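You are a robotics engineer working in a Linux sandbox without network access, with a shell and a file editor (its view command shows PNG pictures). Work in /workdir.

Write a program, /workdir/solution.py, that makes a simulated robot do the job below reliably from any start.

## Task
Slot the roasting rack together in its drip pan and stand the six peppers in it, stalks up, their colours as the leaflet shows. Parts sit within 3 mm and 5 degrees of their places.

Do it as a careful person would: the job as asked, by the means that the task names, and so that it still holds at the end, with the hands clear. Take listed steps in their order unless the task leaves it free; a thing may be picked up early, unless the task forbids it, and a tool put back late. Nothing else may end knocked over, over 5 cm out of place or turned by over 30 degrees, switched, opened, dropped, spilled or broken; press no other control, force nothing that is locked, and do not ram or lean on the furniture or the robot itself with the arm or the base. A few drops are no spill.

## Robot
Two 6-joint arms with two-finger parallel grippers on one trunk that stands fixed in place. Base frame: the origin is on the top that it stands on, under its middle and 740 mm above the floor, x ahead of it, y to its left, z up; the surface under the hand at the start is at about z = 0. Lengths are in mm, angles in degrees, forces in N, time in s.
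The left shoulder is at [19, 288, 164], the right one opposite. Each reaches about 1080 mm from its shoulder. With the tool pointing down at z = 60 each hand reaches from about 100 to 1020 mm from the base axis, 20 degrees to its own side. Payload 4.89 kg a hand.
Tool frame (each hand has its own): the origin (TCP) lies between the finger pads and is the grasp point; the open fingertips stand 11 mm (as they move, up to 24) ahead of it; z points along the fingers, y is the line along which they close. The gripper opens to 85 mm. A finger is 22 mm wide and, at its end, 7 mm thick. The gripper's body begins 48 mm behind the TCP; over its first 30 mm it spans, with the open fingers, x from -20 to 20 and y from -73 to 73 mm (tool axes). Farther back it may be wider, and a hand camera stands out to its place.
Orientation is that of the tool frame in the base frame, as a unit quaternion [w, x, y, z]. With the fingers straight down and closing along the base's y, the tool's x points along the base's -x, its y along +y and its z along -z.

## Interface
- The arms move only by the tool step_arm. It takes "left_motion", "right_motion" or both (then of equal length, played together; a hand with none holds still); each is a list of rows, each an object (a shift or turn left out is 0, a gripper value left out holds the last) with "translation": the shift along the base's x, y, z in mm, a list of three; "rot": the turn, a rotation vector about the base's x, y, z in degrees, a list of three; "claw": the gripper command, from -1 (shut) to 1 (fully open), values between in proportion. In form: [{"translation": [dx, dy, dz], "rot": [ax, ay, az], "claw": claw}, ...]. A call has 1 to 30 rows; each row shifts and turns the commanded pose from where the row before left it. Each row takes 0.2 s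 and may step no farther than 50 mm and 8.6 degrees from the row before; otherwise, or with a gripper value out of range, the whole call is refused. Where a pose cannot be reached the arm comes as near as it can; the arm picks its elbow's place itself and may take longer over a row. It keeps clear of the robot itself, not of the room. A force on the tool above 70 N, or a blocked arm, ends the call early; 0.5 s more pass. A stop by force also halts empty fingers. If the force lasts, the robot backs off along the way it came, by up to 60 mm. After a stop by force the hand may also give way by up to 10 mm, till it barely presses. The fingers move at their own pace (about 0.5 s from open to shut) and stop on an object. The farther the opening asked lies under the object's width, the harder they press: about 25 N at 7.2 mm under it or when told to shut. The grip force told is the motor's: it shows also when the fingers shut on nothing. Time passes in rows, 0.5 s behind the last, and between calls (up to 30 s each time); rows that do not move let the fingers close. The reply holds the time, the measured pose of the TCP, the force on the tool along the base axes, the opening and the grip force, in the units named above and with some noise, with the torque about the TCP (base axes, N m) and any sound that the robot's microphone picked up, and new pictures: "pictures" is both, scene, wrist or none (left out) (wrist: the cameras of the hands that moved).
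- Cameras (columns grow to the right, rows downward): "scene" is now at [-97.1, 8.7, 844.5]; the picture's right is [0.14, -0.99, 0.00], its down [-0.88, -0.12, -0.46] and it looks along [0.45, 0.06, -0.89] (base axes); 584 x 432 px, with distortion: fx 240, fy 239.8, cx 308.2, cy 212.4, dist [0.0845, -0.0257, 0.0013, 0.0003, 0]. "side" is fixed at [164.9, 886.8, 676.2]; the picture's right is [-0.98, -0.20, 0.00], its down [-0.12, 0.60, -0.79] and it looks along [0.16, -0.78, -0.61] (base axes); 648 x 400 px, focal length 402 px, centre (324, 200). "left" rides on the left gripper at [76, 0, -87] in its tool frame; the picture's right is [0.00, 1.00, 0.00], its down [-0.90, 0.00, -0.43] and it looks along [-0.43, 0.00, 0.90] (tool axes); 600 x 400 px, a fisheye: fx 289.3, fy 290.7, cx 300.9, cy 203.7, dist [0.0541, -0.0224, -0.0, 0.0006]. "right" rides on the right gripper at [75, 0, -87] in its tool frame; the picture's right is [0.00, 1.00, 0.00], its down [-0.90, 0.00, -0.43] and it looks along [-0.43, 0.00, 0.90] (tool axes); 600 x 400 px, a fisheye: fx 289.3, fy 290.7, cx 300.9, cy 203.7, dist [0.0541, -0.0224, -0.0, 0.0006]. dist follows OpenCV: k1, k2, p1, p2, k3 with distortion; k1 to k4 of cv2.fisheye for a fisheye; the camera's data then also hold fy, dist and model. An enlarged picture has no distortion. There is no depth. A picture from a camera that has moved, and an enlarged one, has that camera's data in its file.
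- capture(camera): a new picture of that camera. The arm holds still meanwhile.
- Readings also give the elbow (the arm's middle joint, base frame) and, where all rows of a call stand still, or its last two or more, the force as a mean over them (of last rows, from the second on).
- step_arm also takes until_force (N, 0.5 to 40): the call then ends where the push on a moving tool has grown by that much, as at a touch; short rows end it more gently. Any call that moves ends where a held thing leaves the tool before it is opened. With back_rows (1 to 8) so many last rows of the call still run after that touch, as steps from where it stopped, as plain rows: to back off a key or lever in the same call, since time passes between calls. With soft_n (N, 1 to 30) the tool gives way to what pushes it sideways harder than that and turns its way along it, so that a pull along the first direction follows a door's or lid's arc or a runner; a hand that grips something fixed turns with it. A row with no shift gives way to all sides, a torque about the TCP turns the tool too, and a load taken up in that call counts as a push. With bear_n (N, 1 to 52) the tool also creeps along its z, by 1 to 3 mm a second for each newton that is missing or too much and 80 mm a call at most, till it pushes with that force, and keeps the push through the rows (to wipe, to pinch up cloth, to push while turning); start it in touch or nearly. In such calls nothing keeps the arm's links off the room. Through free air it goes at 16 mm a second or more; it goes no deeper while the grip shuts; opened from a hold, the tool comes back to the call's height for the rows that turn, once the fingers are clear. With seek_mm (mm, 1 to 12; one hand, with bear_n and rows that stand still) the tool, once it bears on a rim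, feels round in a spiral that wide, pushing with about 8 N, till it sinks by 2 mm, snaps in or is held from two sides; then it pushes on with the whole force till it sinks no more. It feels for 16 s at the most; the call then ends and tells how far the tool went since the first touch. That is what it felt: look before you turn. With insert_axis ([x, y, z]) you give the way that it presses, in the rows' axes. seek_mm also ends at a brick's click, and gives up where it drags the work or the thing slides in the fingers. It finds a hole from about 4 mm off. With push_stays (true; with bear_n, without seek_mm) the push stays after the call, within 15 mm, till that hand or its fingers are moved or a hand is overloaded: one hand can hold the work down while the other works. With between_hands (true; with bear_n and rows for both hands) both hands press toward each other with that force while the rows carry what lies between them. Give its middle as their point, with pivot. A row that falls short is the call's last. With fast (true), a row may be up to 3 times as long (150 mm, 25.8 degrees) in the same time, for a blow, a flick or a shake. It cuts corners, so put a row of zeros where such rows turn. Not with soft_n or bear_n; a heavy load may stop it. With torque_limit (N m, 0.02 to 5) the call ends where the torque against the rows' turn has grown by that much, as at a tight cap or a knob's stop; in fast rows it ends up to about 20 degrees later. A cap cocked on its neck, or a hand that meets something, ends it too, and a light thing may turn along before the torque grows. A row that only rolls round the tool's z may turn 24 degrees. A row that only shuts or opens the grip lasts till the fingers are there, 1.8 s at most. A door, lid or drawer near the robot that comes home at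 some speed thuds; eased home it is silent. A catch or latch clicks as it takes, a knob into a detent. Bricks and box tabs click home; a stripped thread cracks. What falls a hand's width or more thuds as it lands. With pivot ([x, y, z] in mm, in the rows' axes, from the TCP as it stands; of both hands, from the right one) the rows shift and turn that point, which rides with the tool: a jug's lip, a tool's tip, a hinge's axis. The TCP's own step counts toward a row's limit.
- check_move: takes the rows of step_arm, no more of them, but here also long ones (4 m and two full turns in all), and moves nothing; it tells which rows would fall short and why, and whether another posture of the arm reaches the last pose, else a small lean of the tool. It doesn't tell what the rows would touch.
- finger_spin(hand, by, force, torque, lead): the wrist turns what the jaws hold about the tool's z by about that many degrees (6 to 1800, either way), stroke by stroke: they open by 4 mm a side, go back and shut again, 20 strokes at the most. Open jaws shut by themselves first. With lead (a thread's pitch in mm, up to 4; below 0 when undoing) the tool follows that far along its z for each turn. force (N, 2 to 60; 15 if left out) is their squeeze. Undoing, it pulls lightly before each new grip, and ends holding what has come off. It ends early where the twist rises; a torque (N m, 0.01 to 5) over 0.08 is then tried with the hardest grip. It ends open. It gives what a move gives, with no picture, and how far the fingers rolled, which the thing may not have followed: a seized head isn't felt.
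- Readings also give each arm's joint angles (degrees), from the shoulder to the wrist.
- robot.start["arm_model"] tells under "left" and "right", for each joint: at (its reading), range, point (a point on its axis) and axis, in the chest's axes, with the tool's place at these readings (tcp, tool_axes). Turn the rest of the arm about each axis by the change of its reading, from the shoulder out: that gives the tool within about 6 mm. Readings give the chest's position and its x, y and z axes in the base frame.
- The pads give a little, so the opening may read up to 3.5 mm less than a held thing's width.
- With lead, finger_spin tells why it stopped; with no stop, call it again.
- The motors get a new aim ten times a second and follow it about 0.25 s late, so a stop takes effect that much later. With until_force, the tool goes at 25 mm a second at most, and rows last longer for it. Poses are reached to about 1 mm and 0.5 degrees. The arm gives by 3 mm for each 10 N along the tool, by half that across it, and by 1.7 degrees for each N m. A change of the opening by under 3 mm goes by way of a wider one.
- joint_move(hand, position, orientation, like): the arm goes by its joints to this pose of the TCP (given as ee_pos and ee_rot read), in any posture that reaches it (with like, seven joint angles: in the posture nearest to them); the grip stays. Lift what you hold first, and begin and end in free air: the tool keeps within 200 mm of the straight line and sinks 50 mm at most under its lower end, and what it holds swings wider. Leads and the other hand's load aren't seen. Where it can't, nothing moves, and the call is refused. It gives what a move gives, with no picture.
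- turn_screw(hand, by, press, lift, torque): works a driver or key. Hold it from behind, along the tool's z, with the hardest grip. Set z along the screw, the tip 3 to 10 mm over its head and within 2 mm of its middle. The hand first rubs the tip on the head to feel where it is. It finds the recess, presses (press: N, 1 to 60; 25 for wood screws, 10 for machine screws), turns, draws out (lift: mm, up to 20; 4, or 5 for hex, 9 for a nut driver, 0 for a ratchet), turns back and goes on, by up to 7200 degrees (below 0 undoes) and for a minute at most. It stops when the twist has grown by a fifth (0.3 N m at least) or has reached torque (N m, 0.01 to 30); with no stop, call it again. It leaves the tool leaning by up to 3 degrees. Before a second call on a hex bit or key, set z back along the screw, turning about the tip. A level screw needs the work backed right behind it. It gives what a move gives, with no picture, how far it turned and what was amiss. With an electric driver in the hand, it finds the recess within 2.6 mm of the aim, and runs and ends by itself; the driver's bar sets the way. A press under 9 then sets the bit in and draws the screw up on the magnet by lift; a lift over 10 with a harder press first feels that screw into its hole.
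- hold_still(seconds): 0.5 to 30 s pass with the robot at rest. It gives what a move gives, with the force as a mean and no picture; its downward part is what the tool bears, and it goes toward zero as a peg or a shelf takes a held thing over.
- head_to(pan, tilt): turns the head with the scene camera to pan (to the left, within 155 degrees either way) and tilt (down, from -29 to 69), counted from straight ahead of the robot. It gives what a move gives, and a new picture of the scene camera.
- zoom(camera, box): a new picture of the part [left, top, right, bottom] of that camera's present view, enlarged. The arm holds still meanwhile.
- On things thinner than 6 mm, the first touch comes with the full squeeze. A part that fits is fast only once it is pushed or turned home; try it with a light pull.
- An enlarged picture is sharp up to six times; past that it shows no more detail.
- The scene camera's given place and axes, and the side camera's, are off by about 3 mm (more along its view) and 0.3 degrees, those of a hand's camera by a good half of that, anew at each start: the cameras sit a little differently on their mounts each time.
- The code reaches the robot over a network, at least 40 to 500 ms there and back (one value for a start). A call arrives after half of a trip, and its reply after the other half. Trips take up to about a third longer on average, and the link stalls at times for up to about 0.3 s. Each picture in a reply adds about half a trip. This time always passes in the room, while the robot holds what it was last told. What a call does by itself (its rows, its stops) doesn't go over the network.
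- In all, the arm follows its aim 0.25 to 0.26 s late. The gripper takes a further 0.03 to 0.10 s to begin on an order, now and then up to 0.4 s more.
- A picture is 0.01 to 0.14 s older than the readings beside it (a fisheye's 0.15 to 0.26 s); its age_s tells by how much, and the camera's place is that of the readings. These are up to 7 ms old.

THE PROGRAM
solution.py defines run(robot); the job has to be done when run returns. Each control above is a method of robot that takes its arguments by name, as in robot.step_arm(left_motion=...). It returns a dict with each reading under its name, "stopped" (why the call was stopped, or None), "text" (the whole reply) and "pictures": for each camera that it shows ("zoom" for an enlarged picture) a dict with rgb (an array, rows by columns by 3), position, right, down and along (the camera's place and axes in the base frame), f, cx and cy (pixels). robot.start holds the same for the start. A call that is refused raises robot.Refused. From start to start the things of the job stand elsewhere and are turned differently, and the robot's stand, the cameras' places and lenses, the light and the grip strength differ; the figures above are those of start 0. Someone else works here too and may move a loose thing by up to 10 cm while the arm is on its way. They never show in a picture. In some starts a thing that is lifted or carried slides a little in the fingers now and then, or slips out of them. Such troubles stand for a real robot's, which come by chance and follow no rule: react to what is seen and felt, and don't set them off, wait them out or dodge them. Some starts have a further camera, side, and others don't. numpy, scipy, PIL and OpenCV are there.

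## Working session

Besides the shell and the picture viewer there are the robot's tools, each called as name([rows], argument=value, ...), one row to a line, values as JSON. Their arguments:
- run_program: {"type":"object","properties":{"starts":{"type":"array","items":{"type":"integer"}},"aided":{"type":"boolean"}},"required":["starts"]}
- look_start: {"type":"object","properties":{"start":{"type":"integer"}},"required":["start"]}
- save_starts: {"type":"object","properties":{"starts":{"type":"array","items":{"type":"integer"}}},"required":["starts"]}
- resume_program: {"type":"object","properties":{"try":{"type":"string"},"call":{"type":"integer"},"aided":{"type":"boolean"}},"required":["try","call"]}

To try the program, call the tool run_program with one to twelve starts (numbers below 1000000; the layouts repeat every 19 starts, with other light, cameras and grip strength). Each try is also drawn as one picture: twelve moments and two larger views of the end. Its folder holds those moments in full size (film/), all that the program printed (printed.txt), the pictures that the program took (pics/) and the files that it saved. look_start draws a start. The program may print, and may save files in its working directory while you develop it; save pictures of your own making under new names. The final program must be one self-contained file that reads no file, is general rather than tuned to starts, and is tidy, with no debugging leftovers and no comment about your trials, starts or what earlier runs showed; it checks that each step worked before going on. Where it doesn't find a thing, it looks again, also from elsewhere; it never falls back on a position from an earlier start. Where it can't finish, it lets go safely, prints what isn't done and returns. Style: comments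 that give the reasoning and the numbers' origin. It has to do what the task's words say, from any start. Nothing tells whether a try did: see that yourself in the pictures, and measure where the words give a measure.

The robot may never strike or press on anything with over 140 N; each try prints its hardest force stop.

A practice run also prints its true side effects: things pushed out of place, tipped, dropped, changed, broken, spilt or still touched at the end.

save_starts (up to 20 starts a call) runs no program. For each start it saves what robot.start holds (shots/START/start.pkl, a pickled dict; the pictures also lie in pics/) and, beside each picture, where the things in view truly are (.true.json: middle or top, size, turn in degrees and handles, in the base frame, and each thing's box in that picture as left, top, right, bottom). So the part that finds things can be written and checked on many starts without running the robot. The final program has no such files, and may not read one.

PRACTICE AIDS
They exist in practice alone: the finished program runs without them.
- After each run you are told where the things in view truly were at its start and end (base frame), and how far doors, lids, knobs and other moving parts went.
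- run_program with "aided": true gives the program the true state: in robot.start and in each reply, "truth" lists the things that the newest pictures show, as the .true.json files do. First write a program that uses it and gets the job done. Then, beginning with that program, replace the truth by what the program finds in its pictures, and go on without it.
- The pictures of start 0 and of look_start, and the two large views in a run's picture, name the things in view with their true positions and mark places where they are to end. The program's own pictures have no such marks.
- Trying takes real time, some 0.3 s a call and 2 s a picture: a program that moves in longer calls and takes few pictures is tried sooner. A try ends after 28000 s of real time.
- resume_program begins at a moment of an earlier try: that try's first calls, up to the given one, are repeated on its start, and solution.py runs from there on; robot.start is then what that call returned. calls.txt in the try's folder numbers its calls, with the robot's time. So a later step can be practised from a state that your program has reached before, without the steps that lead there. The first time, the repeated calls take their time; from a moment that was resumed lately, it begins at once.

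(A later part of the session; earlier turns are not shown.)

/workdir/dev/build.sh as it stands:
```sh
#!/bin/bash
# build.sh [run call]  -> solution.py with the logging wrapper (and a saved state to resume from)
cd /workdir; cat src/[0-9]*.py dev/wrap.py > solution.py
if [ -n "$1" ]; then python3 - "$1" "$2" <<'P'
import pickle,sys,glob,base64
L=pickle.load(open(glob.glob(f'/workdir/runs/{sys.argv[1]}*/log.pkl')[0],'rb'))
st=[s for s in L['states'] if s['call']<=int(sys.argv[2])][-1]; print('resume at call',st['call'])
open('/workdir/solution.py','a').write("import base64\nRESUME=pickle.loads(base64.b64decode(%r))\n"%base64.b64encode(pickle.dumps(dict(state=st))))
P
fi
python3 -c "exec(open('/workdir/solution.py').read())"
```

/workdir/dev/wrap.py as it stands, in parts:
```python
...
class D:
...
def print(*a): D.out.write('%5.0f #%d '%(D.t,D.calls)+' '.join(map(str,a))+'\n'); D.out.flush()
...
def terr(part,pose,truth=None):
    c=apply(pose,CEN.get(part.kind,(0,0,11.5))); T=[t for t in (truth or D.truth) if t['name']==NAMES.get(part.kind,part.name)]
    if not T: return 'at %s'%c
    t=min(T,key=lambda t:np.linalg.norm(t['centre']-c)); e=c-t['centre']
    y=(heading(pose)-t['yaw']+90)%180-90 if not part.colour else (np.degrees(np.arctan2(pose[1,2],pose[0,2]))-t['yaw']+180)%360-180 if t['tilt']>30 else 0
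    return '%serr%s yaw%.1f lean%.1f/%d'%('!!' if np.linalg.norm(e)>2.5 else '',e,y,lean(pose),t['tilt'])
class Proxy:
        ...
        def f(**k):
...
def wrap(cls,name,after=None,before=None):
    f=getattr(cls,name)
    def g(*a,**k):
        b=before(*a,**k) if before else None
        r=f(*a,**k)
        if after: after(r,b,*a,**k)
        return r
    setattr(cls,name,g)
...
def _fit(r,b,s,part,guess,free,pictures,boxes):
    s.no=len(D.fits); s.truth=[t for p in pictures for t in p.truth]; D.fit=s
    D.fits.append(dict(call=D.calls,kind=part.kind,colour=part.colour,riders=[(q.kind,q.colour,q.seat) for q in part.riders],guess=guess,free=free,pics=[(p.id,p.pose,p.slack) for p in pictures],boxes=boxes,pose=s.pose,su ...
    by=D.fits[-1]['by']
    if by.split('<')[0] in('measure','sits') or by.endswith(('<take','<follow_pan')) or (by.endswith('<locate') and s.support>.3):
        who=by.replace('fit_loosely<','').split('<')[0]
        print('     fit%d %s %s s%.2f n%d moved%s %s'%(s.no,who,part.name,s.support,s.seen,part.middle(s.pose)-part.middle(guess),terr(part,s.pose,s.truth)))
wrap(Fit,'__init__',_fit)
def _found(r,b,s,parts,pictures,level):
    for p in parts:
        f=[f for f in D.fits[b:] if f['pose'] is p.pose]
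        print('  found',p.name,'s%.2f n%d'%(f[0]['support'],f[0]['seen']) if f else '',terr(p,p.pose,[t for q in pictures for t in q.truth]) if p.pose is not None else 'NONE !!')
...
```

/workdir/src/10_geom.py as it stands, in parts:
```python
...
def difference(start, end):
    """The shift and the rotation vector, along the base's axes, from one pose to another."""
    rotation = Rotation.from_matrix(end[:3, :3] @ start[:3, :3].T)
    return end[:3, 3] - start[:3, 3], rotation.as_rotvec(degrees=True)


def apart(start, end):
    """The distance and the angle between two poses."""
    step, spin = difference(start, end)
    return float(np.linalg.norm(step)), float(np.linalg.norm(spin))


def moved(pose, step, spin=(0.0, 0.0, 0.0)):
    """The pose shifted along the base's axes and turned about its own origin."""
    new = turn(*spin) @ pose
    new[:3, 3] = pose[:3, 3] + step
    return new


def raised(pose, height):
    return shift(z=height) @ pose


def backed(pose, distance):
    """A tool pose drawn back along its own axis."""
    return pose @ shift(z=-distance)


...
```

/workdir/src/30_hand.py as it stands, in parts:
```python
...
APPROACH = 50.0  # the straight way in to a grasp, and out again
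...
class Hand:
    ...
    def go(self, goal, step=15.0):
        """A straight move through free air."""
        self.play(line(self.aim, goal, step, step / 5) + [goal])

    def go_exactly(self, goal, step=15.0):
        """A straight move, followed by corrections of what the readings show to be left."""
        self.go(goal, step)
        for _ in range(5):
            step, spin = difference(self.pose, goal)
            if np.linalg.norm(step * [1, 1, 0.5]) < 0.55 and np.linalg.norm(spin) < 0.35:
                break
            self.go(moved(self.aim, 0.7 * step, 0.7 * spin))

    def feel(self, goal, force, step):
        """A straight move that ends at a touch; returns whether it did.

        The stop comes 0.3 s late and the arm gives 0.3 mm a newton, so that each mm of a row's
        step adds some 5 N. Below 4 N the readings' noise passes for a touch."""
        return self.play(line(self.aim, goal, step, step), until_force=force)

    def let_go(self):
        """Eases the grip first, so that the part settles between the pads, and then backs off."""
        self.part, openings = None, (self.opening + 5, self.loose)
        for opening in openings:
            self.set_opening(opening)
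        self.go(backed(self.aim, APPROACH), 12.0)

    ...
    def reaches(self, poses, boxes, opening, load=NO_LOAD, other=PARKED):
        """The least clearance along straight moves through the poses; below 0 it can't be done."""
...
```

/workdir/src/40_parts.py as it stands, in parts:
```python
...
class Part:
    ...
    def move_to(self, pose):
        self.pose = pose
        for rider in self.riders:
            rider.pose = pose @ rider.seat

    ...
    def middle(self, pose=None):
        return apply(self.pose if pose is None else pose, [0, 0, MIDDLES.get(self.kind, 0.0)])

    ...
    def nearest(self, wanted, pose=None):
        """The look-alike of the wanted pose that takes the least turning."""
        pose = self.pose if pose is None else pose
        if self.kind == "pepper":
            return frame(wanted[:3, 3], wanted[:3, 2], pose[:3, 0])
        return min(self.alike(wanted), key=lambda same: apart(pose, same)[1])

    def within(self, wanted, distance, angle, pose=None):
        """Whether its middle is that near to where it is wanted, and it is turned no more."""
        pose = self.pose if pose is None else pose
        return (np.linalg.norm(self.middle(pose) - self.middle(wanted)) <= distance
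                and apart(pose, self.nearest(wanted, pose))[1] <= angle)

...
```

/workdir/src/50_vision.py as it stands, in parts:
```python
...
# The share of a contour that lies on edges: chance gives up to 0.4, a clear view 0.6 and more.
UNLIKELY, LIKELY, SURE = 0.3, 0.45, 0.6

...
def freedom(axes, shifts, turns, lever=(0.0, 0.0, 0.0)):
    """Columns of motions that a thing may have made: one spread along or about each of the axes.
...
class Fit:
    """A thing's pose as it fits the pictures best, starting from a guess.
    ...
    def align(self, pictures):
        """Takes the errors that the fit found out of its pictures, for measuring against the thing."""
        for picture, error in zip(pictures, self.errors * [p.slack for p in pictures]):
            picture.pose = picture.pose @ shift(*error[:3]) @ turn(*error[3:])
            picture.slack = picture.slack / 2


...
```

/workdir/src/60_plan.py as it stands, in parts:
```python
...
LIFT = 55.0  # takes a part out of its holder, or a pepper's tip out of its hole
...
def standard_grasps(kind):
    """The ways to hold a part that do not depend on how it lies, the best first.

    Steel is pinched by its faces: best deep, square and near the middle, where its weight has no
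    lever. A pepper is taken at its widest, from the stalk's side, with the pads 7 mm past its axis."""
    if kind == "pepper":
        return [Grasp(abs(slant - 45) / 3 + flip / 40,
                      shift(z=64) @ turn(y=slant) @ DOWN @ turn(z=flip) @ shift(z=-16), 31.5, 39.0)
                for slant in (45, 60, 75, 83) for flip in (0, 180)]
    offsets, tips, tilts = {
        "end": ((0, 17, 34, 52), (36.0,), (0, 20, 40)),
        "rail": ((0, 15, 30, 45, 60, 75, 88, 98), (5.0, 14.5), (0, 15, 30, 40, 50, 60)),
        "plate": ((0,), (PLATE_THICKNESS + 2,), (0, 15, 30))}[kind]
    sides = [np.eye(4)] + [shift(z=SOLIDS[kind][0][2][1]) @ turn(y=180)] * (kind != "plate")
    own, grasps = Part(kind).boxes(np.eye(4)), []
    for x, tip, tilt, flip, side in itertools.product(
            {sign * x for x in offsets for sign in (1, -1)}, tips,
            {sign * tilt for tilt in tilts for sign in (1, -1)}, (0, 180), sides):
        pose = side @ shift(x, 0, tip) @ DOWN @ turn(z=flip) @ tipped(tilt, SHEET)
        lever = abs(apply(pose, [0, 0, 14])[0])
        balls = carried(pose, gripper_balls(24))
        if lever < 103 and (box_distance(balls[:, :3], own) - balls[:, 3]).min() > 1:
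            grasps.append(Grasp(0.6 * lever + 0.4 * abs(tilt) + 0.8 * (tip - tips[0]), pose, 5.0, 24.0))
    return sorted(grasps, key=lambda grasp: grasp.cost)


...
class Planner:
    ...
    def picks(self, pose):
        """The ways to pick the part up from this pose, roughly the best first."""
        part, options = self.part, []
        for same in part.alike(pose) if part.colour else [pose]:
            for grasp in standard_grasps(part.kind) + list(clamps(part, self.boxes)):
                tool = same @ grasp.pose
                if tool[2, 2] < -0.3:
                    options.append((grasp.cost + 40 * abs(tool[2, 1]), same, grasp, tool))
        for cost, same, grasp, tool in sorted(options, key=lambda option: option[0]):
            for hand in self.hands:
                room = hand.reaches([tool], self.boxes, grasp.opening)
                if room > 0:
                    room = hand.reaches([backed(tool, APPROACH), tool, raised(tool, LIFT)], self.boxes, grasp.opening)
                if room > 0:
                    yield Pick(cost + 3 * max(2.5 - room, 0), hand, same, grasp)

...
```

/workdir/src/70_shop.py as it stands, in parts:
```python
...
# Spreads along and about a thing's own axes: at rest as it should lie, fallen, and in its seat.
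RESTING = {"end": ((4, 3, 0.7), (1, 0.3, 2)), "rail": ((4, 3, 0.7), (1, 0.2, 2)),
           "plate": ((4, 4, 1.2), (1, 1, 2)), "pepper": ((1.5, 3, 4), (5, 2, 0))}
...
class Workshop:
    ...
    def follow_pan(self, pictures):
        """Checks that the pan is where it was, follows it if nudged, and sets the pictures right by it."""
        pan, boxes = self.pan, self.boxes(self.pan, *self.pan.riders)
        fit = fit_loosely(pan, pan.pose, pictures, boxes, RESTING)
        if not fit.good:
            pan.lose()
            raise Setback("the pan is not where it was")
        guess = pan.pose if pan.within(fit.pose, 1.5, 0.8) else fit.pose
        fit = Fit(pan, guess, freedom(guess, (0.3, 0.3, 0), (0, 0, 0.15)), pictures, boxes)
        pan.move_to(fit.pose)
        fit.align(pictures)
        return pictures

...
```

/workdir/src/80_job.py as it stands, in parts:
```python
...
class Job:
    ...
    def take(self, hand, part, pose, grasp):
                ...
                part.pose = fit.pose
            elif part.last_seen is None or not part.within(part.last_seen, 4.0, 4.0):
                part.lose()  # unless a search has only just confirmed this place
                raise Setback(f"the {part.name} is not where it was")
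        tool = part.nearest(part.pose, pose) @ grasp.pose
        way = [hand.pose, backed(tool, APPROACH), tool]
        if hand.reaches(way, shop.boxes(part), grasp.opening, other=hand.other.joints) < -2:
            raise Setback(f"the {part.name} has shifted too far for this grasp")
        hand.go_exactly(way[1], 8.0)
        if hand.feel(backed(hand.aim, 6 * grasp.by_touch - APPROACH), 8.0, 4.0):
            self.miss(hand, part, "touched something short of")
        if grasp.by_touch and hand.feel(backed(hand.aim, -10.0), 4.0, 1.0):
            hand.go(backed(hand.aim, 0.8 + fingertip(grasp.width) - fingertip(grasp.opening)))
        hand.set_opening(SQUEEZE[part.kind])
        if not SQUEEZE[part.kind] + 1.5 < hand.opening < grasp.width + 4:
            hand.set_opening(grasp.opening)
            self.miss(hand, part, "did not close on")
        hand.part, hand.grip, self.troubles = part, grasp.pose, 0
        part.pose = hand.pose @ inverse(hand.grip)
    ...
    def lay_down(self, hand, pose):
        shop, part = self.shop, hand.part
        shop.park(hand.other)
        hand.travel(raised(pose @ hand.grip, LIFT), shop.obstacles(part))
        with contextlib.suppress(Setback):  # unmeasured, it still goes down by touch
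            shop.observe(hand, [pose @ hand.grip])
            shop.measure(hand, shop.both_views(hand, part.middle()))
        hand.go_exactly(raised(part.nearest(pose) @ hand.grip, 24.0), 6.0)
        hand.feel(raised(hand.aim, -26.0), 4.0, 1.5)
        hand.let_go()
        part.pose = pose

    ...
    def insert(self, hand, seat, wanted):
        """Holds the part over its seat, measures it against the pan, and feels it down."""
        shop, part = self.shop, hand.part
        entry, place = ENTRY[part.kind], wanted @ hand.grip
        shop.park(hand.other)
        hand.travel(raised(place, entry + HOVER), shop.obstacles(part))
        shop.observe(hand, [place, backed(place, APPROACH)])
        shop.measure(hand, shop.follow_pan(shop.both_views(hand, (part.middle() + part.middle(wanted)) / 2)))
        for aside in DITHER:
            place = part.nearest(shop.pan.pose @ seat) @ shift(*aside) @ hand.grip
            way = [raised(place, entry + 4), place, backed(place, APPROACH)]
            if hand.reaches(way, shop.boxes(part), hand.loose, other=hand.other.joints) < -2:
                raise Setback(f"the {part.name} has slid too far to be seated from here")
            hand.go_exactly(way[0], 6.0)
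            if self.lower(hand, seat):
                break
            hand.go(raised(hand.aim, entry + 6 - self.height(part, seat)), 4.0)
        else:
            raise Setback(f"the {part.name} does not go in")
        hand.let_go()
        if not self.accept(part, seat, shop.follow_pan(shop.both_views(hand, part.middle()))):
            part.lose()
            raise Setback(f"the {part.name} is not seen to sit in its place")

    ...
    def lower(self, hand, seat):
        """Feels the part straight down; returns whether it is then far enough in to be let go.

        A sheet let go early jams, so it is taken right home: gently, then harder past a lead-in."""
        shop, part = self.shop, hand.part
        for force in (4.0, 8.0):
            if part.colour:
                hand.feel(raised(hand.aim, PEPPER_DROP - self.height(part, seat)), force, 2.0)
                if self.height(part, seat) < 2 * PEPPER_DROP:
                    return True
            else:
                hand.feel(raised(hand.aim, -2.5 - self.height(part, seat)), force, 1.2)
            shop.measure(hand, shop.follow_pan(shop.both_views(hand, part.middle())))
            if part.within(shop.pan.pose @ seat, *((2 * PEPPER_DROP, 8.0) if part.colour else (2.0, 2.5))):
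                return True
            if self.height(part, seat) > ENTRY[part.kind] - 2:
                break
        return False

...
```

```bash
cd /workdir && python3 - <<'E'
p='src/30_hand.py'; s=open(p).read()
a=s.index("    def go_exactly"); b=s.index("    def feel(")
s=s[:a]+s[b:]
s=s.replace('''    def let_go(self):''','''    def creep(self, way, goal, distances):
        """Feels its way through way(goal, distance), taking out its error; returns whether it touched.

        Friction leaves the hand up to 1.5 mm off, to a side that depends on how it last moved. So
        the error is measured while it keeps going one way, and not at rest, where it would wind up."""
        self.go(way(goal, distances[0]), 7.0)
        step, spin = np.zeros((2, 3))
        for distance in distances[1:]:
            wanted = way(goal, distance)
            if self.feel(moved(wanted, step, spin), 8.0, 3.0):
                return True
            step, spin = (step, spin) + 0.8 * np.array(difference(self.pose, wanted))
        return False

    def let_go(self):''')
open(p,'w').write(s)

p='src/60_plan.py'; s=open(p).read()
s=s.replace("(5.0, 14.5)","(5.0, 15.5)")
s=s.replace('''                room = hand.reaches([tool], self.boxes, grasp.opening)
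                if room > 0:
                    room = hand.reaches([backed(tool, APPROACH), tool, raised(tool, LIFT)], self.boxes, grasp.opening)
''','''                room = hand.reaches([tool], self.boxes, grasp.width)
                if room > 0:
                    way = [backed(tool, APPROACH), tool, raised(tool, LIFT)]
                    room = min(room, hand.reaches(way, self.boxes, grasp.opening))
''')
open(p,'w').write(s)

p='src/80_job.py'; s=open(p).read()
s=s.replace('''        hand.go_exactly(way[1], 8.0)
        if hand.feel(backed(hand.aim, 6 * grasp.by_touch - APPROACH), 8.0, 4.0):
''','''        if hand.creep(backed, tool, np.array([APPROACH, 24, 8, 0]) + 6 * grasp.by_touch):
''')
s=s.replace('''        hand.go_exactly(raised(part.nearest(pose) @ hand.grip, 24.0), 6.0)
        hand.feel(raised(hand.aim, -26.0), 4.0, 1.5)
''','''        if not hand.creep(raised, part.nearest(pose) @ hand.grip, (35, 28, 22)):
            hand.feel(raised(hand.aim, -24.0), 4.0, 1.5)
''')
s=s.replace('''            hand.go_exactly(way[0], 6.0)
            if self.lower(hand, seat):
                break
''','''            if not hand.creep(raised, place, entry + np.array([20, 15, 10, 6, 3])) and self.lower(hand, seat):
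                break
''')
s=s.replace("for force in (4.0, 8.0):","for force in (4.0, 4.0, 7.0):")
open(p,'w').write(s)

p='src/70_shop.py'; s=open(p).read()
s=s.replace('"end": ((4, 3, 0.7), (1, 0.3, 2)), "rail": ((4, 3, 0.7), (1, 0.2, 2))','"end": ((4, 3, 0.3), (1, 0.3, 2)), "rail": ((4, 3, 0.3), (1, 0.2, 2))')
s=s.replace('''        guess = pan.pose if pan.within(fit.pose, 1.5, 0.8) else fit.pose
        fit = Fit(pan, guess, freedom(guess, (0.3, 0.3, 0), (0, 0, 0.15)), pictures, boxes)
        pan.move_to(fit.pose)
        fit.align(pictures)
''','''        if not pan.within(fit.pose, 1.2, 0.6):  # less than that is the pictures' own error
            pan.move_to(fit.pose)
        Fit(pan, pan.pose, freedom(pan.pose, (0.1, 0.1, 0), (0, 0, 0.05)), pictures, boxes).align(pictures)
''')
open(p,'w').write(s)
p='src/50_vision.py'; s=open(p).read()
s=s.replace("0.3, 0.45, 0.6","0.3, 0.45, 0.55")
open(p,'w').write(s)

p='dev/wrap.py'; s=open(p).read()
s=s.replace("in('measure','sits')","in('sits',)")
s=s.replace("def _found(",'''_measure=Workshop.measure
def measure(s,h,pictures):
    n=len(D.fits); old=h.part.pose
    try: _measure(s,h,pictures)
    finally:
        k=max(range(n,len(D.fits)),key=lambda k:D.fits[k]['support']); f=D.fits[k]; p=h.part
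        print('     fit%d(%d) measure %s s%.2f n%d moved%s %.1fdeg %s'%(k,len(D.fits)-n,p.name,f['support'],f['seen'],p.middle(f['pose'])-p.middle(old),apart(old,p.nearest(f['pose'],old))[1],terr(p,f['pose'],[t for q in pictures for t in q.truth])))
Workshop.measure=measure
wrap(Hand,'creep',lambda r,b,h,way,goal,ds:print('     creep',r,*difference(way(goal,ds[-1]),h.pose)))
def _found(''')
s=s.replace("if by.split('<')[0] in('sits',) or by.endswith(('<take','<follow_pan'))","if by.split('<')[0] in('sits',) or by.endswith('<take') or (by.endswith('<follow_pan') and (s.support<.52 or not part.within(s.pose,1,.5)))")
open(p,'w').write(s)
E
dev/build.sh
```

```text
(no output)
```

run_program(starts=[0,2,12,9], aided=true)

```text
start 0: the program ran to its end; ended at 4366 s after 1555 calls; force stops 0; side effects: rack pepper1 is still touched; picture: runs/017_start0/film.png
truly, at the start (base frame, mm): drip pan middle [341.0, 107.0, 13.0], turned -89.0 degrees; rack end middle [340.0, -60.0, 51.0], turned 0.0 degrees; rack rail middle [228.0, 405.0, 26.0], turned -94.0 degrees; rack end middle [340.0, -107.0, 51.0], turned 0.0 degrees; rack rail middle [276.0, 401.0, 26.0], turned -94.0 degrees; holed plate middle [378.0, 395.0, 24.0], turned -94.0 degrees; red pepper middle [398.0, -223.0, 24.0], turned -4.0 degrees; yellow pepper middle [282.0, -170.0, 24.0], turned 4.0 degrees; green pepper middle [282.0, -276.0, 24.0], turned 3.0 degrees; green pepper middle [398.0, -170.0, 24.0], turned -175.0 degrees; yellow pepper middle [398.0, -276.0, 24.0], turned 178.0 degrees; red pepper middle [282.0, -223.0, 24.0], turned 174.0 degrees; roasting rack leaflet middle [611.0, 139.0, 133.0], turned -90.0 degrees; blue dish cloth middle [331.0, -422.0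, 19.0]; pepper board middle [340.0, -175.0, 12.0], turned -90.0 degrees
truly, at the end (base frame, mm): drip pan middle [341.0, 107.0, 13.0], turned -89.0 degrees; rack end middle [341.0, 12.0, 46.0], turned 1.0 degrees; rack rail middle [394.0, 108.0, 49.0], turned -89.0 degrees; rack end middle [339.0, 202.0, 46.0], turned 1.0 degrees; rack rail middle [286.0, 106.0, 49.0], turned -89.0 degrees; holed plate middle [340.0, 106.0, 79.0], turned -89.0 degrees; red pepper middle [398.0, -223.0, 24.0], turned -4.0 degrees; yellow pepper middle [306.0, 105.0, 199.0], turned 47.0 degrees; green pepper middle [282.0, -276.0, 24.0], turned 3.0 degrees; green pepper middle [398.0, -170.0, 24.0], turned -175.0 degrees; yellow pepper middle [398.0, -276.0, 24.0], turned 178.0 degrees; red pepper middle [282.0, -223.0, 24.0], turned 174.0 degrees; roasting rack leaflet middle [611.0, 139.0, 133.0], turned -90.0 degrees; pepper board middle [340.0, -175.0, 12.0], turned -90.0 degrees; rack board middle [328.0, 398.0, 11.0], turned -94.0 degrees

start 2: the program ran to its end; ended at 1165 s after 509 calls; force stops 0; side effects: none; picture: runs/017_start2/film.png
truly, at the start (base frame, mm): drip pan middle [295.0, 162.0, 13.0], turned -96.0 degrees; rack end middle [290.0, -10.0, 51.0], turned 0.0 degrees; rack rail middle [188.0, 464.0, 26.0], turned -94.0 degrees; rack end middle [290.0, -57.0, 51.0], turned 0.0 degrees; rack rail middle [235.0, 461.0, 26.0], turned -94.0 degrees; holed plate middle [337.0, 455.0, 24.0], turned -94.0 degrees; red pepper middle [348.0, -173.0, 24.0], turned -4.0 degrees; yellow pepper middle [232.0, -120.0, 24.0], turned 4.0 degrees; green pepper middle [232.0, -226.0, 24.0], turned 3.0 degrees; green pepper middle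 [348.0, -120.0, 24.0], turned -175.0 degrees; yellow pepper middle [348.0, -226.0, 24.0], turned 178.0 degrees; red pepper middle [232.0, -173.0, 24.0], turned 174.0 degrees; roasting rack leaflet middle [548.0, 223.0, 133.0], turned -90.0 degrees; rack board middle [287.0, 458.0, 11.0], turned -94.0 degrees; blue dish cloth middle [281.0, -372.0, 19.0]
truly, at the end (base frame, mm): drip pan middle [295.0, 162.0, 13.0], turned -96.0 degrees; rack end middle [305.0, 257.0, 46.0], turned -6.0 degrees; rack rail middle [242.0, 168.0, 49.0], turned -96.0 degrees; rack end middle [285.0, 68.0, 46.0], turned -6.0 degrees; rack rail middle [349.0, 157.0, 49.0], turned -96.0 degrees; holed plate middle [296.0, 163.0, 79.0], turned -96.0 degrees; red pepper middle [348.0, -173.0, 24.0], turned -4.0 degrees; yellow pepper middle [232.0, -120.0, 24.0], turned 4.0 degrees; green pepper middle [232.0, -226.0, 24.0], turned 3.0 degrees; green pepper middle [348.0, -120.0, 24.0], turned -175.0 degrees; yellow pepper middle [348.0, -226.0, 24.0], turned 178.0 degrees; red pepper middle [232.0, -173.0, 24.0], turned 174.0 degrees

start 12: the program ran to its end; ended at 1462 s after 584 calls; force stops 0; side effects: none; picture: runs/017_start12/film.png
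truly, at the start (base frame, mm): drip pan middle [96.0, 186.0, 13.0], turned -160.0 degrees; rack end middle [290.0, -10.0, 51.0], turned 0.0 degrees; rack rail middle [190.0, 455.0, 26.0], turned -90.0 degrees; rack end middle [290.0, -57.0, 51.0], turned 0.0 degrees; rack rail middle [238.0, 455.0, 26.0], turned -90.0 degrees; holed plate middle [413.0, 465.0, 24.0], turned 177.0 degrees; red pepper middle [348.0, -173.0, 24.0], turned -4.0 degrees; yellow pepper middle [232.0, -120.0, 24.0], turned 4.0 degrees; green pepper middle [232.0, -226.0, 24.0], turned 3.0 degrees; green pepper middle [348.0, -120.0, 24.0], turned -175.0 degrees; yellow pepper middle [348.0, -226.0, 24.0], turned 178.0 degrees; red pepper middle [232.0, -173.0, 24.0], turned 174.0 degrees; roasting rack leaflet middle [531.0, 154.0, 133.0], turned -90.0 degrees; blue dish cloth middle [281.0, -372.0, 19.0]
truly, at the end (base frame, mm): drip pan middle [96.0, 186.0, 13.0], turned -160.0 degrees; rack end middle [6.0, 154.0, 46.0], turned 109.0 degrees; rack rail middle [114.0, 135.0, 49.0], turned -160.0 degrees; rack end middle [185.0, 218.0, 46.0], turned 110.0 degrees; rack rail middle [78.0, 236.0, 49.0], turned 20.0 degrees; holed plate middle [95.0, 186.0, 79.0], turned 19.0 degrees; red pepper middle [348.0, -173.0, 24.0], turned -2.0 degrees; yellow pepper middle [232.0, -120.0, 24.0], turned 5.0 degrees; green pepper middle [232.0, -226.0, 24.0], turned 4.0 degrees; green pepper middle [348.0, -120.0, 24.0], turned -177.0 degrees; yellow pepper middle [348.0, -226.0, 24.0], turned 175.0 degrees; red pepper middle [232.0, -173.0, 24.0], turned 172.0 degrees

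start 9: the program ran to its end; ended at 1220 s after 507 calls; force stops 0; side effects: none; picture: runs/017_start9/film.png
truly, at the start (base frame, mm): drip pan middle [254.0, 182.0, 13.0], turned 164.0 degrees; rack end middle [340.0, -10.0, 51.0], turned 0.0 degrees; rack rail middle [240.0, 455.0, 26.0], turned -90.0 degrees; rack end middle [340.0, -57.0, 51.0], turned 0.0 degrees; rack rail middle [288.0, 455.0, 26.0], turned -90.0 degrees; holed plate middle [396.0, 462.0, 24.0], turned 78.0 degrees; red pepper middle [398.0, -173.0, 24.0], turned -4.0 degrees; yellow pepper middle [282.0, -120.0, 24.0], turned 4.0 degrees; green pepper middle [282.0, -226.0, 24.0], turned 3.0 degrees; green pepper middle [398.0, -120.0, 24.0], turned -175.0 degrees; yellow pepper middle [398.0, -226.0, 24.0], turned 178.0 degrees; red pepper middle [282.0, -173.0, 24.0], turned 174.0 degrees; roasting rack leaflet middle [609.0, 190.0, 133.0], turned -92.0 degrees; pepper board middle [340.0, -125.0, 12.0], turned -90.0 degrees; blue dish cloth middle [331.0, -372.0, 19.0]; rack board middle [340.0, 455.0, 11.0], turned -90.0 degrees
truly, at the end (base frame, mm): drip pan middle [254.0, 182.0, 13.0], turned 164.0 degrees; rack end middle [163.0, 209.0, 46.0], turned 73.0 degrees; rack rail middle [269.0, 234.0, 49.0], turned 163.0 degrees; rack end middle [345.0, 155.0, 46.0], turned 73.0 degrees; rack rail middle [238.0, 130.0, 49.0], turned -17.0 degrees; holed plate middle [255.0, 182.0, 79.0], turned 164.0 degrees; red pepper middle [398.0, -173.0, 24.0], turned -4.0 degrees; yellow pepper middle [282.0, -120.0, 24.0], turned 4.0 degrees; green pepper middle [282.0, -226.0, 24.0], turned 3.0 degrees; green pepper middle [398.0, -120.0, 24.0], turned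 -175.0 degrees; yellow pepper middle [398.0, -226.0, 24.0], turned 178.0 degrees; red pepper middle [282.0, -173.0, 24.0], turned 174.0 degrees
```

```bash
cd /workdir; grep -v found runs/017_start0/log.txt | cut -c1-170 | head -110
```

```text
   19 #9   colours ['green', 'yellow', 'red', 'red', 'yellow', 'green']
  109 #44   calibrated 5 [5, 5] err[-0.7 -1.0 -0.5] yaw-0.5 lean0.0/0
  148 #59   board rack board err[ 0.3 -1.4  0.5] yaw0.0 lean0.0/0
  148 #59   board pepper board err[-1.4 -0.5 -0.5] yaw-0.1 lean0.0/0
  148 #59  take end left cost 0 at [339.7 -60.9  51.0] tip [ 0.0  0.0 38.4] dir [  0.0   0.0 -10.0]  cpu 37
  185 #64      fit75 take end s0.64 n244 moved[ 0.7  0.5 -0.1] err[ 0.4 -0.4 -0.1] yaw-0.3 lean0.3/0
  193 #68      creep False [-0.1  1.1  0.7] [-0.1 -0.0  0.1]
  195 #69    gripped w=4.1
  197 #70  insert left end
  207 #76      fit78(1) measure end s0.57 n270 moved[-0.4 -0.4 -1.6] 0.3deg err[ 0.2 -0.6 -0.8] yaw0.2 lean0.2/0
  215 #81      creep False [-0.5 -0.4 -0.5] [-0.1  0.0  0.0]
  217 #82      touch f4 short 20.2 [-0.1, -0.2, -0.6]
  218 #85      fit81(1) measure end s0.60 n254 moved[-0.3 -0.2  0.2] 0.2deg err[-0.5 -0.8 -0.9] yaw-0.5 lean0.4/0
  218 #85    lower False height 18.1 w=4.1
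  226 #91      creep False [ 0.2 -0.0  0.3] [-0.3  0.4 -0.0]
  230 #92      touch f4 short 12.8 [0.6, 0.0, -0.3]
  231 #95      fit84(1) measure end s0.61 n250 moved[0.6 0.0 0.1] 0.1deg err[-0.6 -1.0 -0.8] yaw-0.5 lean0.5/0
  235 #96      touch f4 short 2.0 [-0.7, 0.4, 0.7]
  236 #99      fit87(1) measure end s0.59 n242 moved[-0.4 -0.1  0.1] 0.2deg err[ 0.1 -0.9 -0.4] yaw-0.5 lean0.2/0
  236 #99    lower True height -0.4 w=4.1
  244 #105      fit90 sits end s0.68 n287 moved[ 0.0  0.1 -0.5] err[ 0.1 -0.9 -0.5] yaw-0.6 lean0.2/0
  244 #105  ==> accept end True
  250 #106  take end left cost 0 at [ 339.5 -108.0   50.9] tip [ 0.0  0.0 38.4] dir [  0.0   0.0 -10.0]  cpu 43
  260 #111      fit91 take end s0.70 n244 moved[-0.1  1.1 -0.1] err[-0.6  0.0 -0.1] yaw-0.3 lean0.2/0
  268 #115      creep False [-0.1  0.6 -0.3] [0.1 0.1 0.0]
  269 #116    gripped w=3.9
  272 #117  insert left end
  285 #123      fit94(1) measure end s0.58 n272 moved[ 0.3 -0.1 -0.7] 0.2deg err[ 0.1  0.0 -0.8] yaw-0.6 lean0.3/0
  293 #128      creep False [-0.6 -0.2  0.3] [-0.2 -0.0  0.4]
  295 #129      touch f4 short 21.2 [0.1, 0.3, -0.6]
  296 #132      fit97(1) measure end s0.62 n253 moved[ 0.1 -0.2 -0.5] 0.2deg err[-0.2  0.2 -1.6] yaw-0.1 lean0.2/0
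  301 #133      touch f4 short 3.2 [0.6, 0.9, -1.6]
  303 #136      fit100(1) measure end s0.69 n244 moved[-0.0 -0.1  0.2] 0.1deg err[-0.1 -0.8 -1.2] yaw-0.5 lean0.2/0
  303 #136    lower True height 0.8 w=3.9
  311 #142      fit103 sits end s0.75 n283 moved[ 0.3  0.1 -1.0] err[-0.3 -0.8 -1.0] yaw-0.5 lean0.2/0
  311 #142  ==> accept end True
  317 #143  take rail right cost 8 at [275.8 401.3  25.9] tip [ 0.0  0.0 17.9] dir [  0.0   0.0 -10.0]  cpu 49
  327 #148      fit104 take rail s0.78 n168 moved[-0.8 -0.7  0.0] err[-1.0 -0.4 -0.1] yaw0.0 lean1.5/0
  335 #152      creep False [0.7 0.7 0.2] [-0.2  0.3  0.0]
  336 #153    gripped w=4.0
  339 #154  insert right rail
  354 #161      fit107(1) measure rail s0.73 n244 moved[-0.4  0.0 -0.5] 0.3deg err[-0.6 -0.7 -0.6] yaw0.3 lean1.0/1
  362 #166      creep False [-0.0 -0.5 -0.1] [-0.0 -0.3 -0.2]
  371 #168      touch f4 short 2.3 [0.2, 1.4, 0.1]
  372 #171      fit110(1) measure rail s0.76 n186 moved[-0.3 -0.1  0.1] 0.3deg err[-0.4 -0.4 -0.5] yaw0.3 lean0.1/0
  372 #171    lower True height -0.5 w=4.0
  380 #177      fit113 sits rail s0.86 n209 moved[-0.4  0.1 -0.6] err[-1.2 -0.4 -0.6] yaw-0.6 lean1.5/0
  380 #177  ==> accept rail True
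  390 #179  take rail right cost 17 at [228.2 404.5  25.9] tip [-15.0   0.0  17.9] dir [  0.0   0.0 -10.0]  cpu 54
  395 #183      fit114 take rail s0.78 n172 moved[-1.1 -1.2 -0.1] err[-0.9 -1.7 -0.1] yaw0.0 lean0.8/0
  402 #187      creep False [0.8 0.7 0.3] [-0.2 -0.2  0.2]
  404 #188    gripped w=3.8
  406 #189  insert right rail
  422 #195      fit117(1) measure rail s0.59 n244 moved[-0.2 -0.2 -0.8] 0.2deg err[-0.6 -1.5 -0.3] yaw-0.2 lean0.4/1
  429 #200      creep False [-0.4 -0.1  0.5] [-0.1 -0.2 -0.3]
  437 #202      touch f4 short 2.6 [-0.6, -0.3, 1.1]
  438 #205      fit120(1) measure rail s0.71 n183 moved[-0.1 -0.3 -0.0] 0.1deg err[-0.8 -1.6 -0.2] yaw-0.5 lean0.1/0
  438 #205    lower True height -0.2 w=3.8
  447 #211      fit123 sits rail s0.79 n206 moved[ 0.1 -0.0 -0.1] err[-0.6 -1.5 -0.1] yaw-0.5 lean2.2/0
  447 #211  ==> accept rail True
  454 #212  take plate left cost 0 at [377.5 393.8  13.2] tip [0.0 0.0 7.4] dir [  0.0   0.0 -10.0]  cpu 61
  461 #216      fit124 take plate s0.69 n755 moved[0.1 0.9 0.4] err[-0.4 -0.2  0.7] yaw-0.1 lean0.2/0
  469 #220      creep False [-0.0  0.1 -0.0] [-0.0 -0.2  0.2]
  471 #221    gripped w=6.1
  473 #222  insert left plate
  490 #229      fit127(1) measure plate s0.68 n830 moved[ 0.0 -0.2  0.0] 0.3deg err[-0.6  0.2  1.1] yaw-0.3 lean0.2/0
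  498 #234      creep False [-1.1 -0.2 -0.4] [-0.4  0.3  0.0]
  503 #235      touch f4 short 2.6 [-0.3, 0.8, -1.1]
  504 #238      fit128 follow_pan pan s0.43 n312 moved[-0.9 -0.3  0.0] err[-1.6 -1.2 -0.5] yaw-0.3 lean0.0/0
  504 #238 Setback: the pan is not where it was.
  510 #241   locate pan
  510 #241   NO VIEW right [340.3 106.0   0.0] ((), 85, 260)
  521 #247      fit135 locate pan s0.58 n1038 moved[-0.6 -0.1  0.0] err[-1.4 -1.1 -0.5] yaw-0.4 lean0.0/0
  521 #247   NO VIEW right [339.6 105.9   5.0] ((), 85, 260)
  539 #253      fit142 locate pan s0.58 n1003 moved[0.0 0.3 0.0] err[-1.3 -0.8 -0.5] yaw-0.4 lean0.0/0
  539 #253   board rack board err[-0.5 -1.3  0.5] yaw0.1 lean0.0/0
  539 #253   board pepper board err[-1.6 -0.9 -0.5] yaw-0.2 lean0.0/0
  539 #253   located pan True err[-1.3 -0.8 -0.5] yaw-0.4 lean0.0/0
  539 #253  insert left plate
  558 #261      fit147(1) measure plate s0.69 n830 moved[ 0.0  0.2 -0.1] 0.3deg err[-0.5 -0.5  0.7] yaw-0.4 lean0.4/0
  566 #266      creep False [0.5 0.2 0.3] [ 0.0 -0.0 -0.1]
  571 #267      touch f4 short 2.7 [-0.3, -0.6, -2.2]
  572 #270      fit148 follow_pan pan s0.47 n312 moved[-0.4  0.2  0.0] err[-1.8 -0.6 -0.5] yaw-0.5 lean0.0/0
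  572 #270      fit150(1) measure plate s0.70 n741 moved[-0.1 -0.5 -0.4] 0.1deg err[-0.5 -0.0  0.5] yaw-0.4 lean0.1/0
  572 #270    lower True height 0.5 w=6.1
  581 #276      fit151 follow_pan pan s0.50 n422 moved[0.1 0.2 0.0] err[-1.2 -0.6 -0.5] yaw-0.5 lean0.0/0
  581 #276      fit153 sits plate s0.71 n839 moved[-0.5 -0.4  0.5] err[-0.9 -0.2  0.5] yaw-0.4 lean0.1/0
  581 #276  ==> accept plate True
  593 #278  take yellow pepper left cost 0 at [ 281.5 -171.0   22.8] tip [-4.2  0.0 59.8] dir [-7.1  0.0 -7.1]  cpu 81
  599 #282      fit154 take yellow pepper s0.70 n250 moved[-1.4  1.3  0.7] err[-1.9  0.4 -0.5] yaw-1.4 lean82.4/84
  607 #286      creep False [-0.2  0.4 -0.1] [ 0.2 -0.2  0.2]
  609 #287    gripped w=31.8
  611 #288  insert left yellow pepper
  628 #294      fit155 follow_pan pan s0.41 n1699 moved[-0.3 -0.4  0.0] err[-1.6 -1.2 -0.5] yaw-0.4 lean0.0/0
  628 #294 Setback: the pan is not where it was.
  633 #296   locate pan
  657 #306      fit161 locate pan s0.39 n3100 moved[-0.5 -0.5  0.0] err[-1.8 -1.3 -0.5] yaw-0.4 lean0.0/0
  701 #317      fit170 locate pan s0.38 n3023 moved[0.0 0.0 0.0] err[-1.8 -1.2 -0.5] yaw-0.4 lean0.0/0
  733 #328      fit171 locate pan s0.38 n3032 moved[-0.0 -0.1  0.0] err[-1.9 -1.4 -0.5] yaw-0.4 lean0.0/0
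  749 #335      fit177 locate pan s0.37 n542 moved[-1.4 -1.1  0.0] !!err[-2.8 -1.9 -0.5] yaw-0.3 lean0.0/0
  780 #345      fit186 locate pan s0.37 n3042 moved[1.0 0.7 0.0] err[-1.8 -1.2 -0.5] yaw-0.4 lean0.0/0
  792 #351      fit192 locate pan s0.40 n1822 moved[-0.1 -0.3  0.0] err[-1.5 -1.1 -0.5] yaw-0.3 lean0.0/0
  825 #361      fit201 locate pan s0.37 n3054 moved[-0.5 -0.2  0.0] err[-1.9 -1.4 -0.5] yaw-0.4 lean0.0/0
  842 #368      fit207 locate pan s0.43 n1952 moved[-1.1 -0.6  0.0] !!err[-2.4 -1.4 -0.5] yaw-0.4 lean0.0/0
  878 #378      fit216 locate pan s0.37 n3071 moved[0.4 0.3 0.0] err[-2.0 -1.2 -0.5] yaw-0.4 lean0.0/0
  911 #389      fit217 locate pan s0.38 n3063 moved[0.5 0.0 0.0] err[-1.9 -1.4 -0.5] yaw-0.4 lean0.0/0
  926 #395      fit223 locate pan s0.39 n539 moved[ 0.9 -1.4  0.0] err[-0.4 -2.2 -0.5] yaw0.0 lean0.0/0
  957 #405      fit232 locate pan s0.37 n3063 moved[-1.5  0.6  0.0] err[-1.9 -1.5 -0.5] yaw-0.4 lean0.0/0
  957 #405   NO VIEW right [450.0 650.0   0.0] ((), 88, 400)
  957 #405   NO VIEW right [450.0 650.0   0.0] ((0,), 55, 330)
```

```bash
cd /workdir && for k in 2 12 9; do echo == $k; tail -n 14 runs/017_start$k/log.txt | cut -c1-200; done
```

```text
== 2
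  990 #439      fit264 locate pan s0.42 n2236 moved[0.2 0.7 0.0] err[ 0.9  1.2 -0.5] yaw0.1 lean0.0/0
 1022 #450      fit273 locate pan s0.38 n3006 moved[ 0.0 -0.2  0.0] err[ 0.9  1.0 -0.5] yaw0.1 lean0.0/0
 1042 #457      fit280 locate pan s0.49 n2111 moved[-0.5  0.6  0.0] err[ 0.2  1.1 -0.5] yaw0.2 lean0.0/0
 1062 #466      fit287 locate pan s0.43 n3031 moved[ 0.2 -0.4  0.0] err[ 0.4  0.7 -0.5] yaw0.1 lean0.0/0
 1080 #475      fit288 locate pan s0.42 n3018 moved[ 0.2 -0.4  0.0] err[ 0.4  0.7 -0.5] yaw0.2 lean0.0/0
 1095 #482      fit295 locate pan s0.43 n670 moved[0.5 2.8 0.0] !!err[ 1.1  3.2 -0.5] yaw-0.1 lean0.0/0
 1121 #492      fit304 locate pan s0.39 n3009 moved[-0.2 -2.3  0.0] err[ 0.9  0.9 -0.5] yaw0.1 lean0.0/0
 1133 #498      fit311 locate pan s0.44 n1609 moved[-0.1  0.1  0.0] err[ 0.6  0.6 -0.5] yaw-0.0 lean0.0/0
 1159 #507      fit320 locate pan s0.38 n2980 moved[0.4 0.4 0.0] err[ 0.9  0.9 -0.5] yaw0.1 lean0.0/0
 1159 #507   located pan False 
 1159 #507 Setback: the pan is nowhere to be seen.
 1165 #508 Not in place: unknown pepper, unknown pepper, unknown pepper, unknown pepper, unknown pepper, unknown pepper.
 1165 #509 FINAL end[-96   0  46]/0 rail[  0 -53  49]/0 end[95  0 46]/0 rail[-1 54 49]/0 hole[-1  1 79]/0 red [328  88  24]/84 yell[287 -33  24]/84 gree[392 -22  24]/84 gree[275  82  24]/84 yell[380  
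 1165 #509 cpu 247
== 12
 1259 #512      fit272 locate pan s0.48 n1586 moved[-1.0  0.7  0.0] err[-1.2  1.5 -0.5] yaw-0.5 lean0.0/0
 1292 #523      fit281 locate pan s0.43 n3148 moved[ 0.9 -1.3  0.0] err[-0.4  0.2 -0.5] yaw-0.6 lean0.0/0
 1312 #530      fit288 locate pan s0.47 n2166 moved[-0.0 -0.4  0.0] err[-0.3  0.4 -0.5] yaw-0.6 lean0.0/0
 1342 #540      fit293 locate pan s0.43 n3094 moved[-0.2 -0.1  0.0] err[-0.5  0.4 -0.5] yaw-0.6 lean0.0/0
 1370 #550      fit294 locate pan s0.43 n3184 moved[-0.1 -0.2  0.0] err[-0.3  0.3 -0.5] yaw-0.6 lean0.0/0
 1385 #557      fit301 locate pan s0.51 n211 moved[-0.1  1.3  0.0] err[-0.4  2.1 -0.5] yaw-0.4 lean0.0/0
 1414 #567      fit310 locate pan s0.43 n3175 moved[-0.1 -1.7  0.0] err[-0.5  0.4 -0.5] yaw-0.6 lean0.0/0
 1427 #573      fit317 locate pan s0.37 n369 moved[-0.8 -1.2  0.0] err[-1.1 -0.4 -0.5] yaw-1.0 lean0.0/0
 1456 #582      fit326 locate pan s0.44 n3190 moved[0.7 0.5 0.0] err[-0.3  0.1 -0.5] yaw-0.6 lean0.0/0
 1456 #582   located pan False 
 1456 #582 Setback: the pan is nowhere to be seen.
 1462 #583 Not in place: unknown pepper, unknown pepper, unknown pepper, unknown pepper, unknown pepper, unknown pepper.
 1462 #584 FINAL end[96 -1 46]/0 rail[ 1 54 49]/0 end[-95   0  46]/0 rail[  0 -53  49]/0 hole[ 1  0 79]/0 red [-114  424   24]/84 yell[-23 334  24]/84 gree[ 13 434  24]/84 gree[-132  374   24]/84 yell
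 1462 #584 cpu 276
== 9
 1027 #436      fit271 locate pan s0.42 n2363 moved[0.7 0.4 0.0] err[ 1.0  0.4 -0.5] yaw-0.5 lean0.0/0
 1061 #447      fit280 locate pan s0.41 n3129 moved[-0.2 -0.5  0.0] err[ 0.7 -0.2 -0.5] yaw-0.3 lean0.0/0
 1081 #454      fit287 locate pan s0.49 n2179 moved[0.1 0.3 0.0] err[ 0.4  0.2 -0.5] yaw-0.4 lean0.0/0
 1109 #464      fit294 locate pan s0.42 n3122 moved[ 0.2 -0.3  0.0] err[ 0.5 -0.1 -0.5] yaw-0.4 lean0.0/0
 1130 #473      fit295 locate pan s0.40 n3054 moved[ 0.6 -0.3  0.0] err[ 0.9 -0.1 -0.5] yaw-0.3 lean0.0/0
 1144 #480      fit302 locate pan s0.50 n471 moved[1.3 1.6 0.0] err[ 1.5  1.5 -0.5] yaw-0.7 lean0.0/0
 1172 #490      fit311 locate pan s0.42 n3138 moved[-0.8 -1.6  0.0] err[ 0.7 -0.0 -0.5] yaw-0.3 lean0.0/0
 1185 #496      fit318 locate pan s0.47 n1417 moved[0.3 0.1 0.0] err[ 0.5  0.1 -0.5] yaw-0.5 lean0.0/0
 1214 #505      fit327 locate pan s0.40 n3047 moved[ 0.3 -0.1  0.0] err[ 0.9  0.0 -0.5] yaw-0.3 lean0.0/0
 1214 #505   located pan False 
 1214 #505 Setback: the pan is nowhere to be seen.
 1219 #506 Not in place: unknown pepper, unknown pepper, unknown pepper, unknown pepper, unknown pepper, unknown pepper.
 1219 #507 FINAL end[95 -1 46]/0 rail[  0 -54  49]/0 end[-95   1  46]/0 rail[ 1 54 49]/0 hole[-1  0 79]/0 red [-236  302   24]/83 yell[-110  283   24]/83 gree[-139  384   24]/83 gree[-222  251   24]/8
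 1219 #507 cpu 228
```

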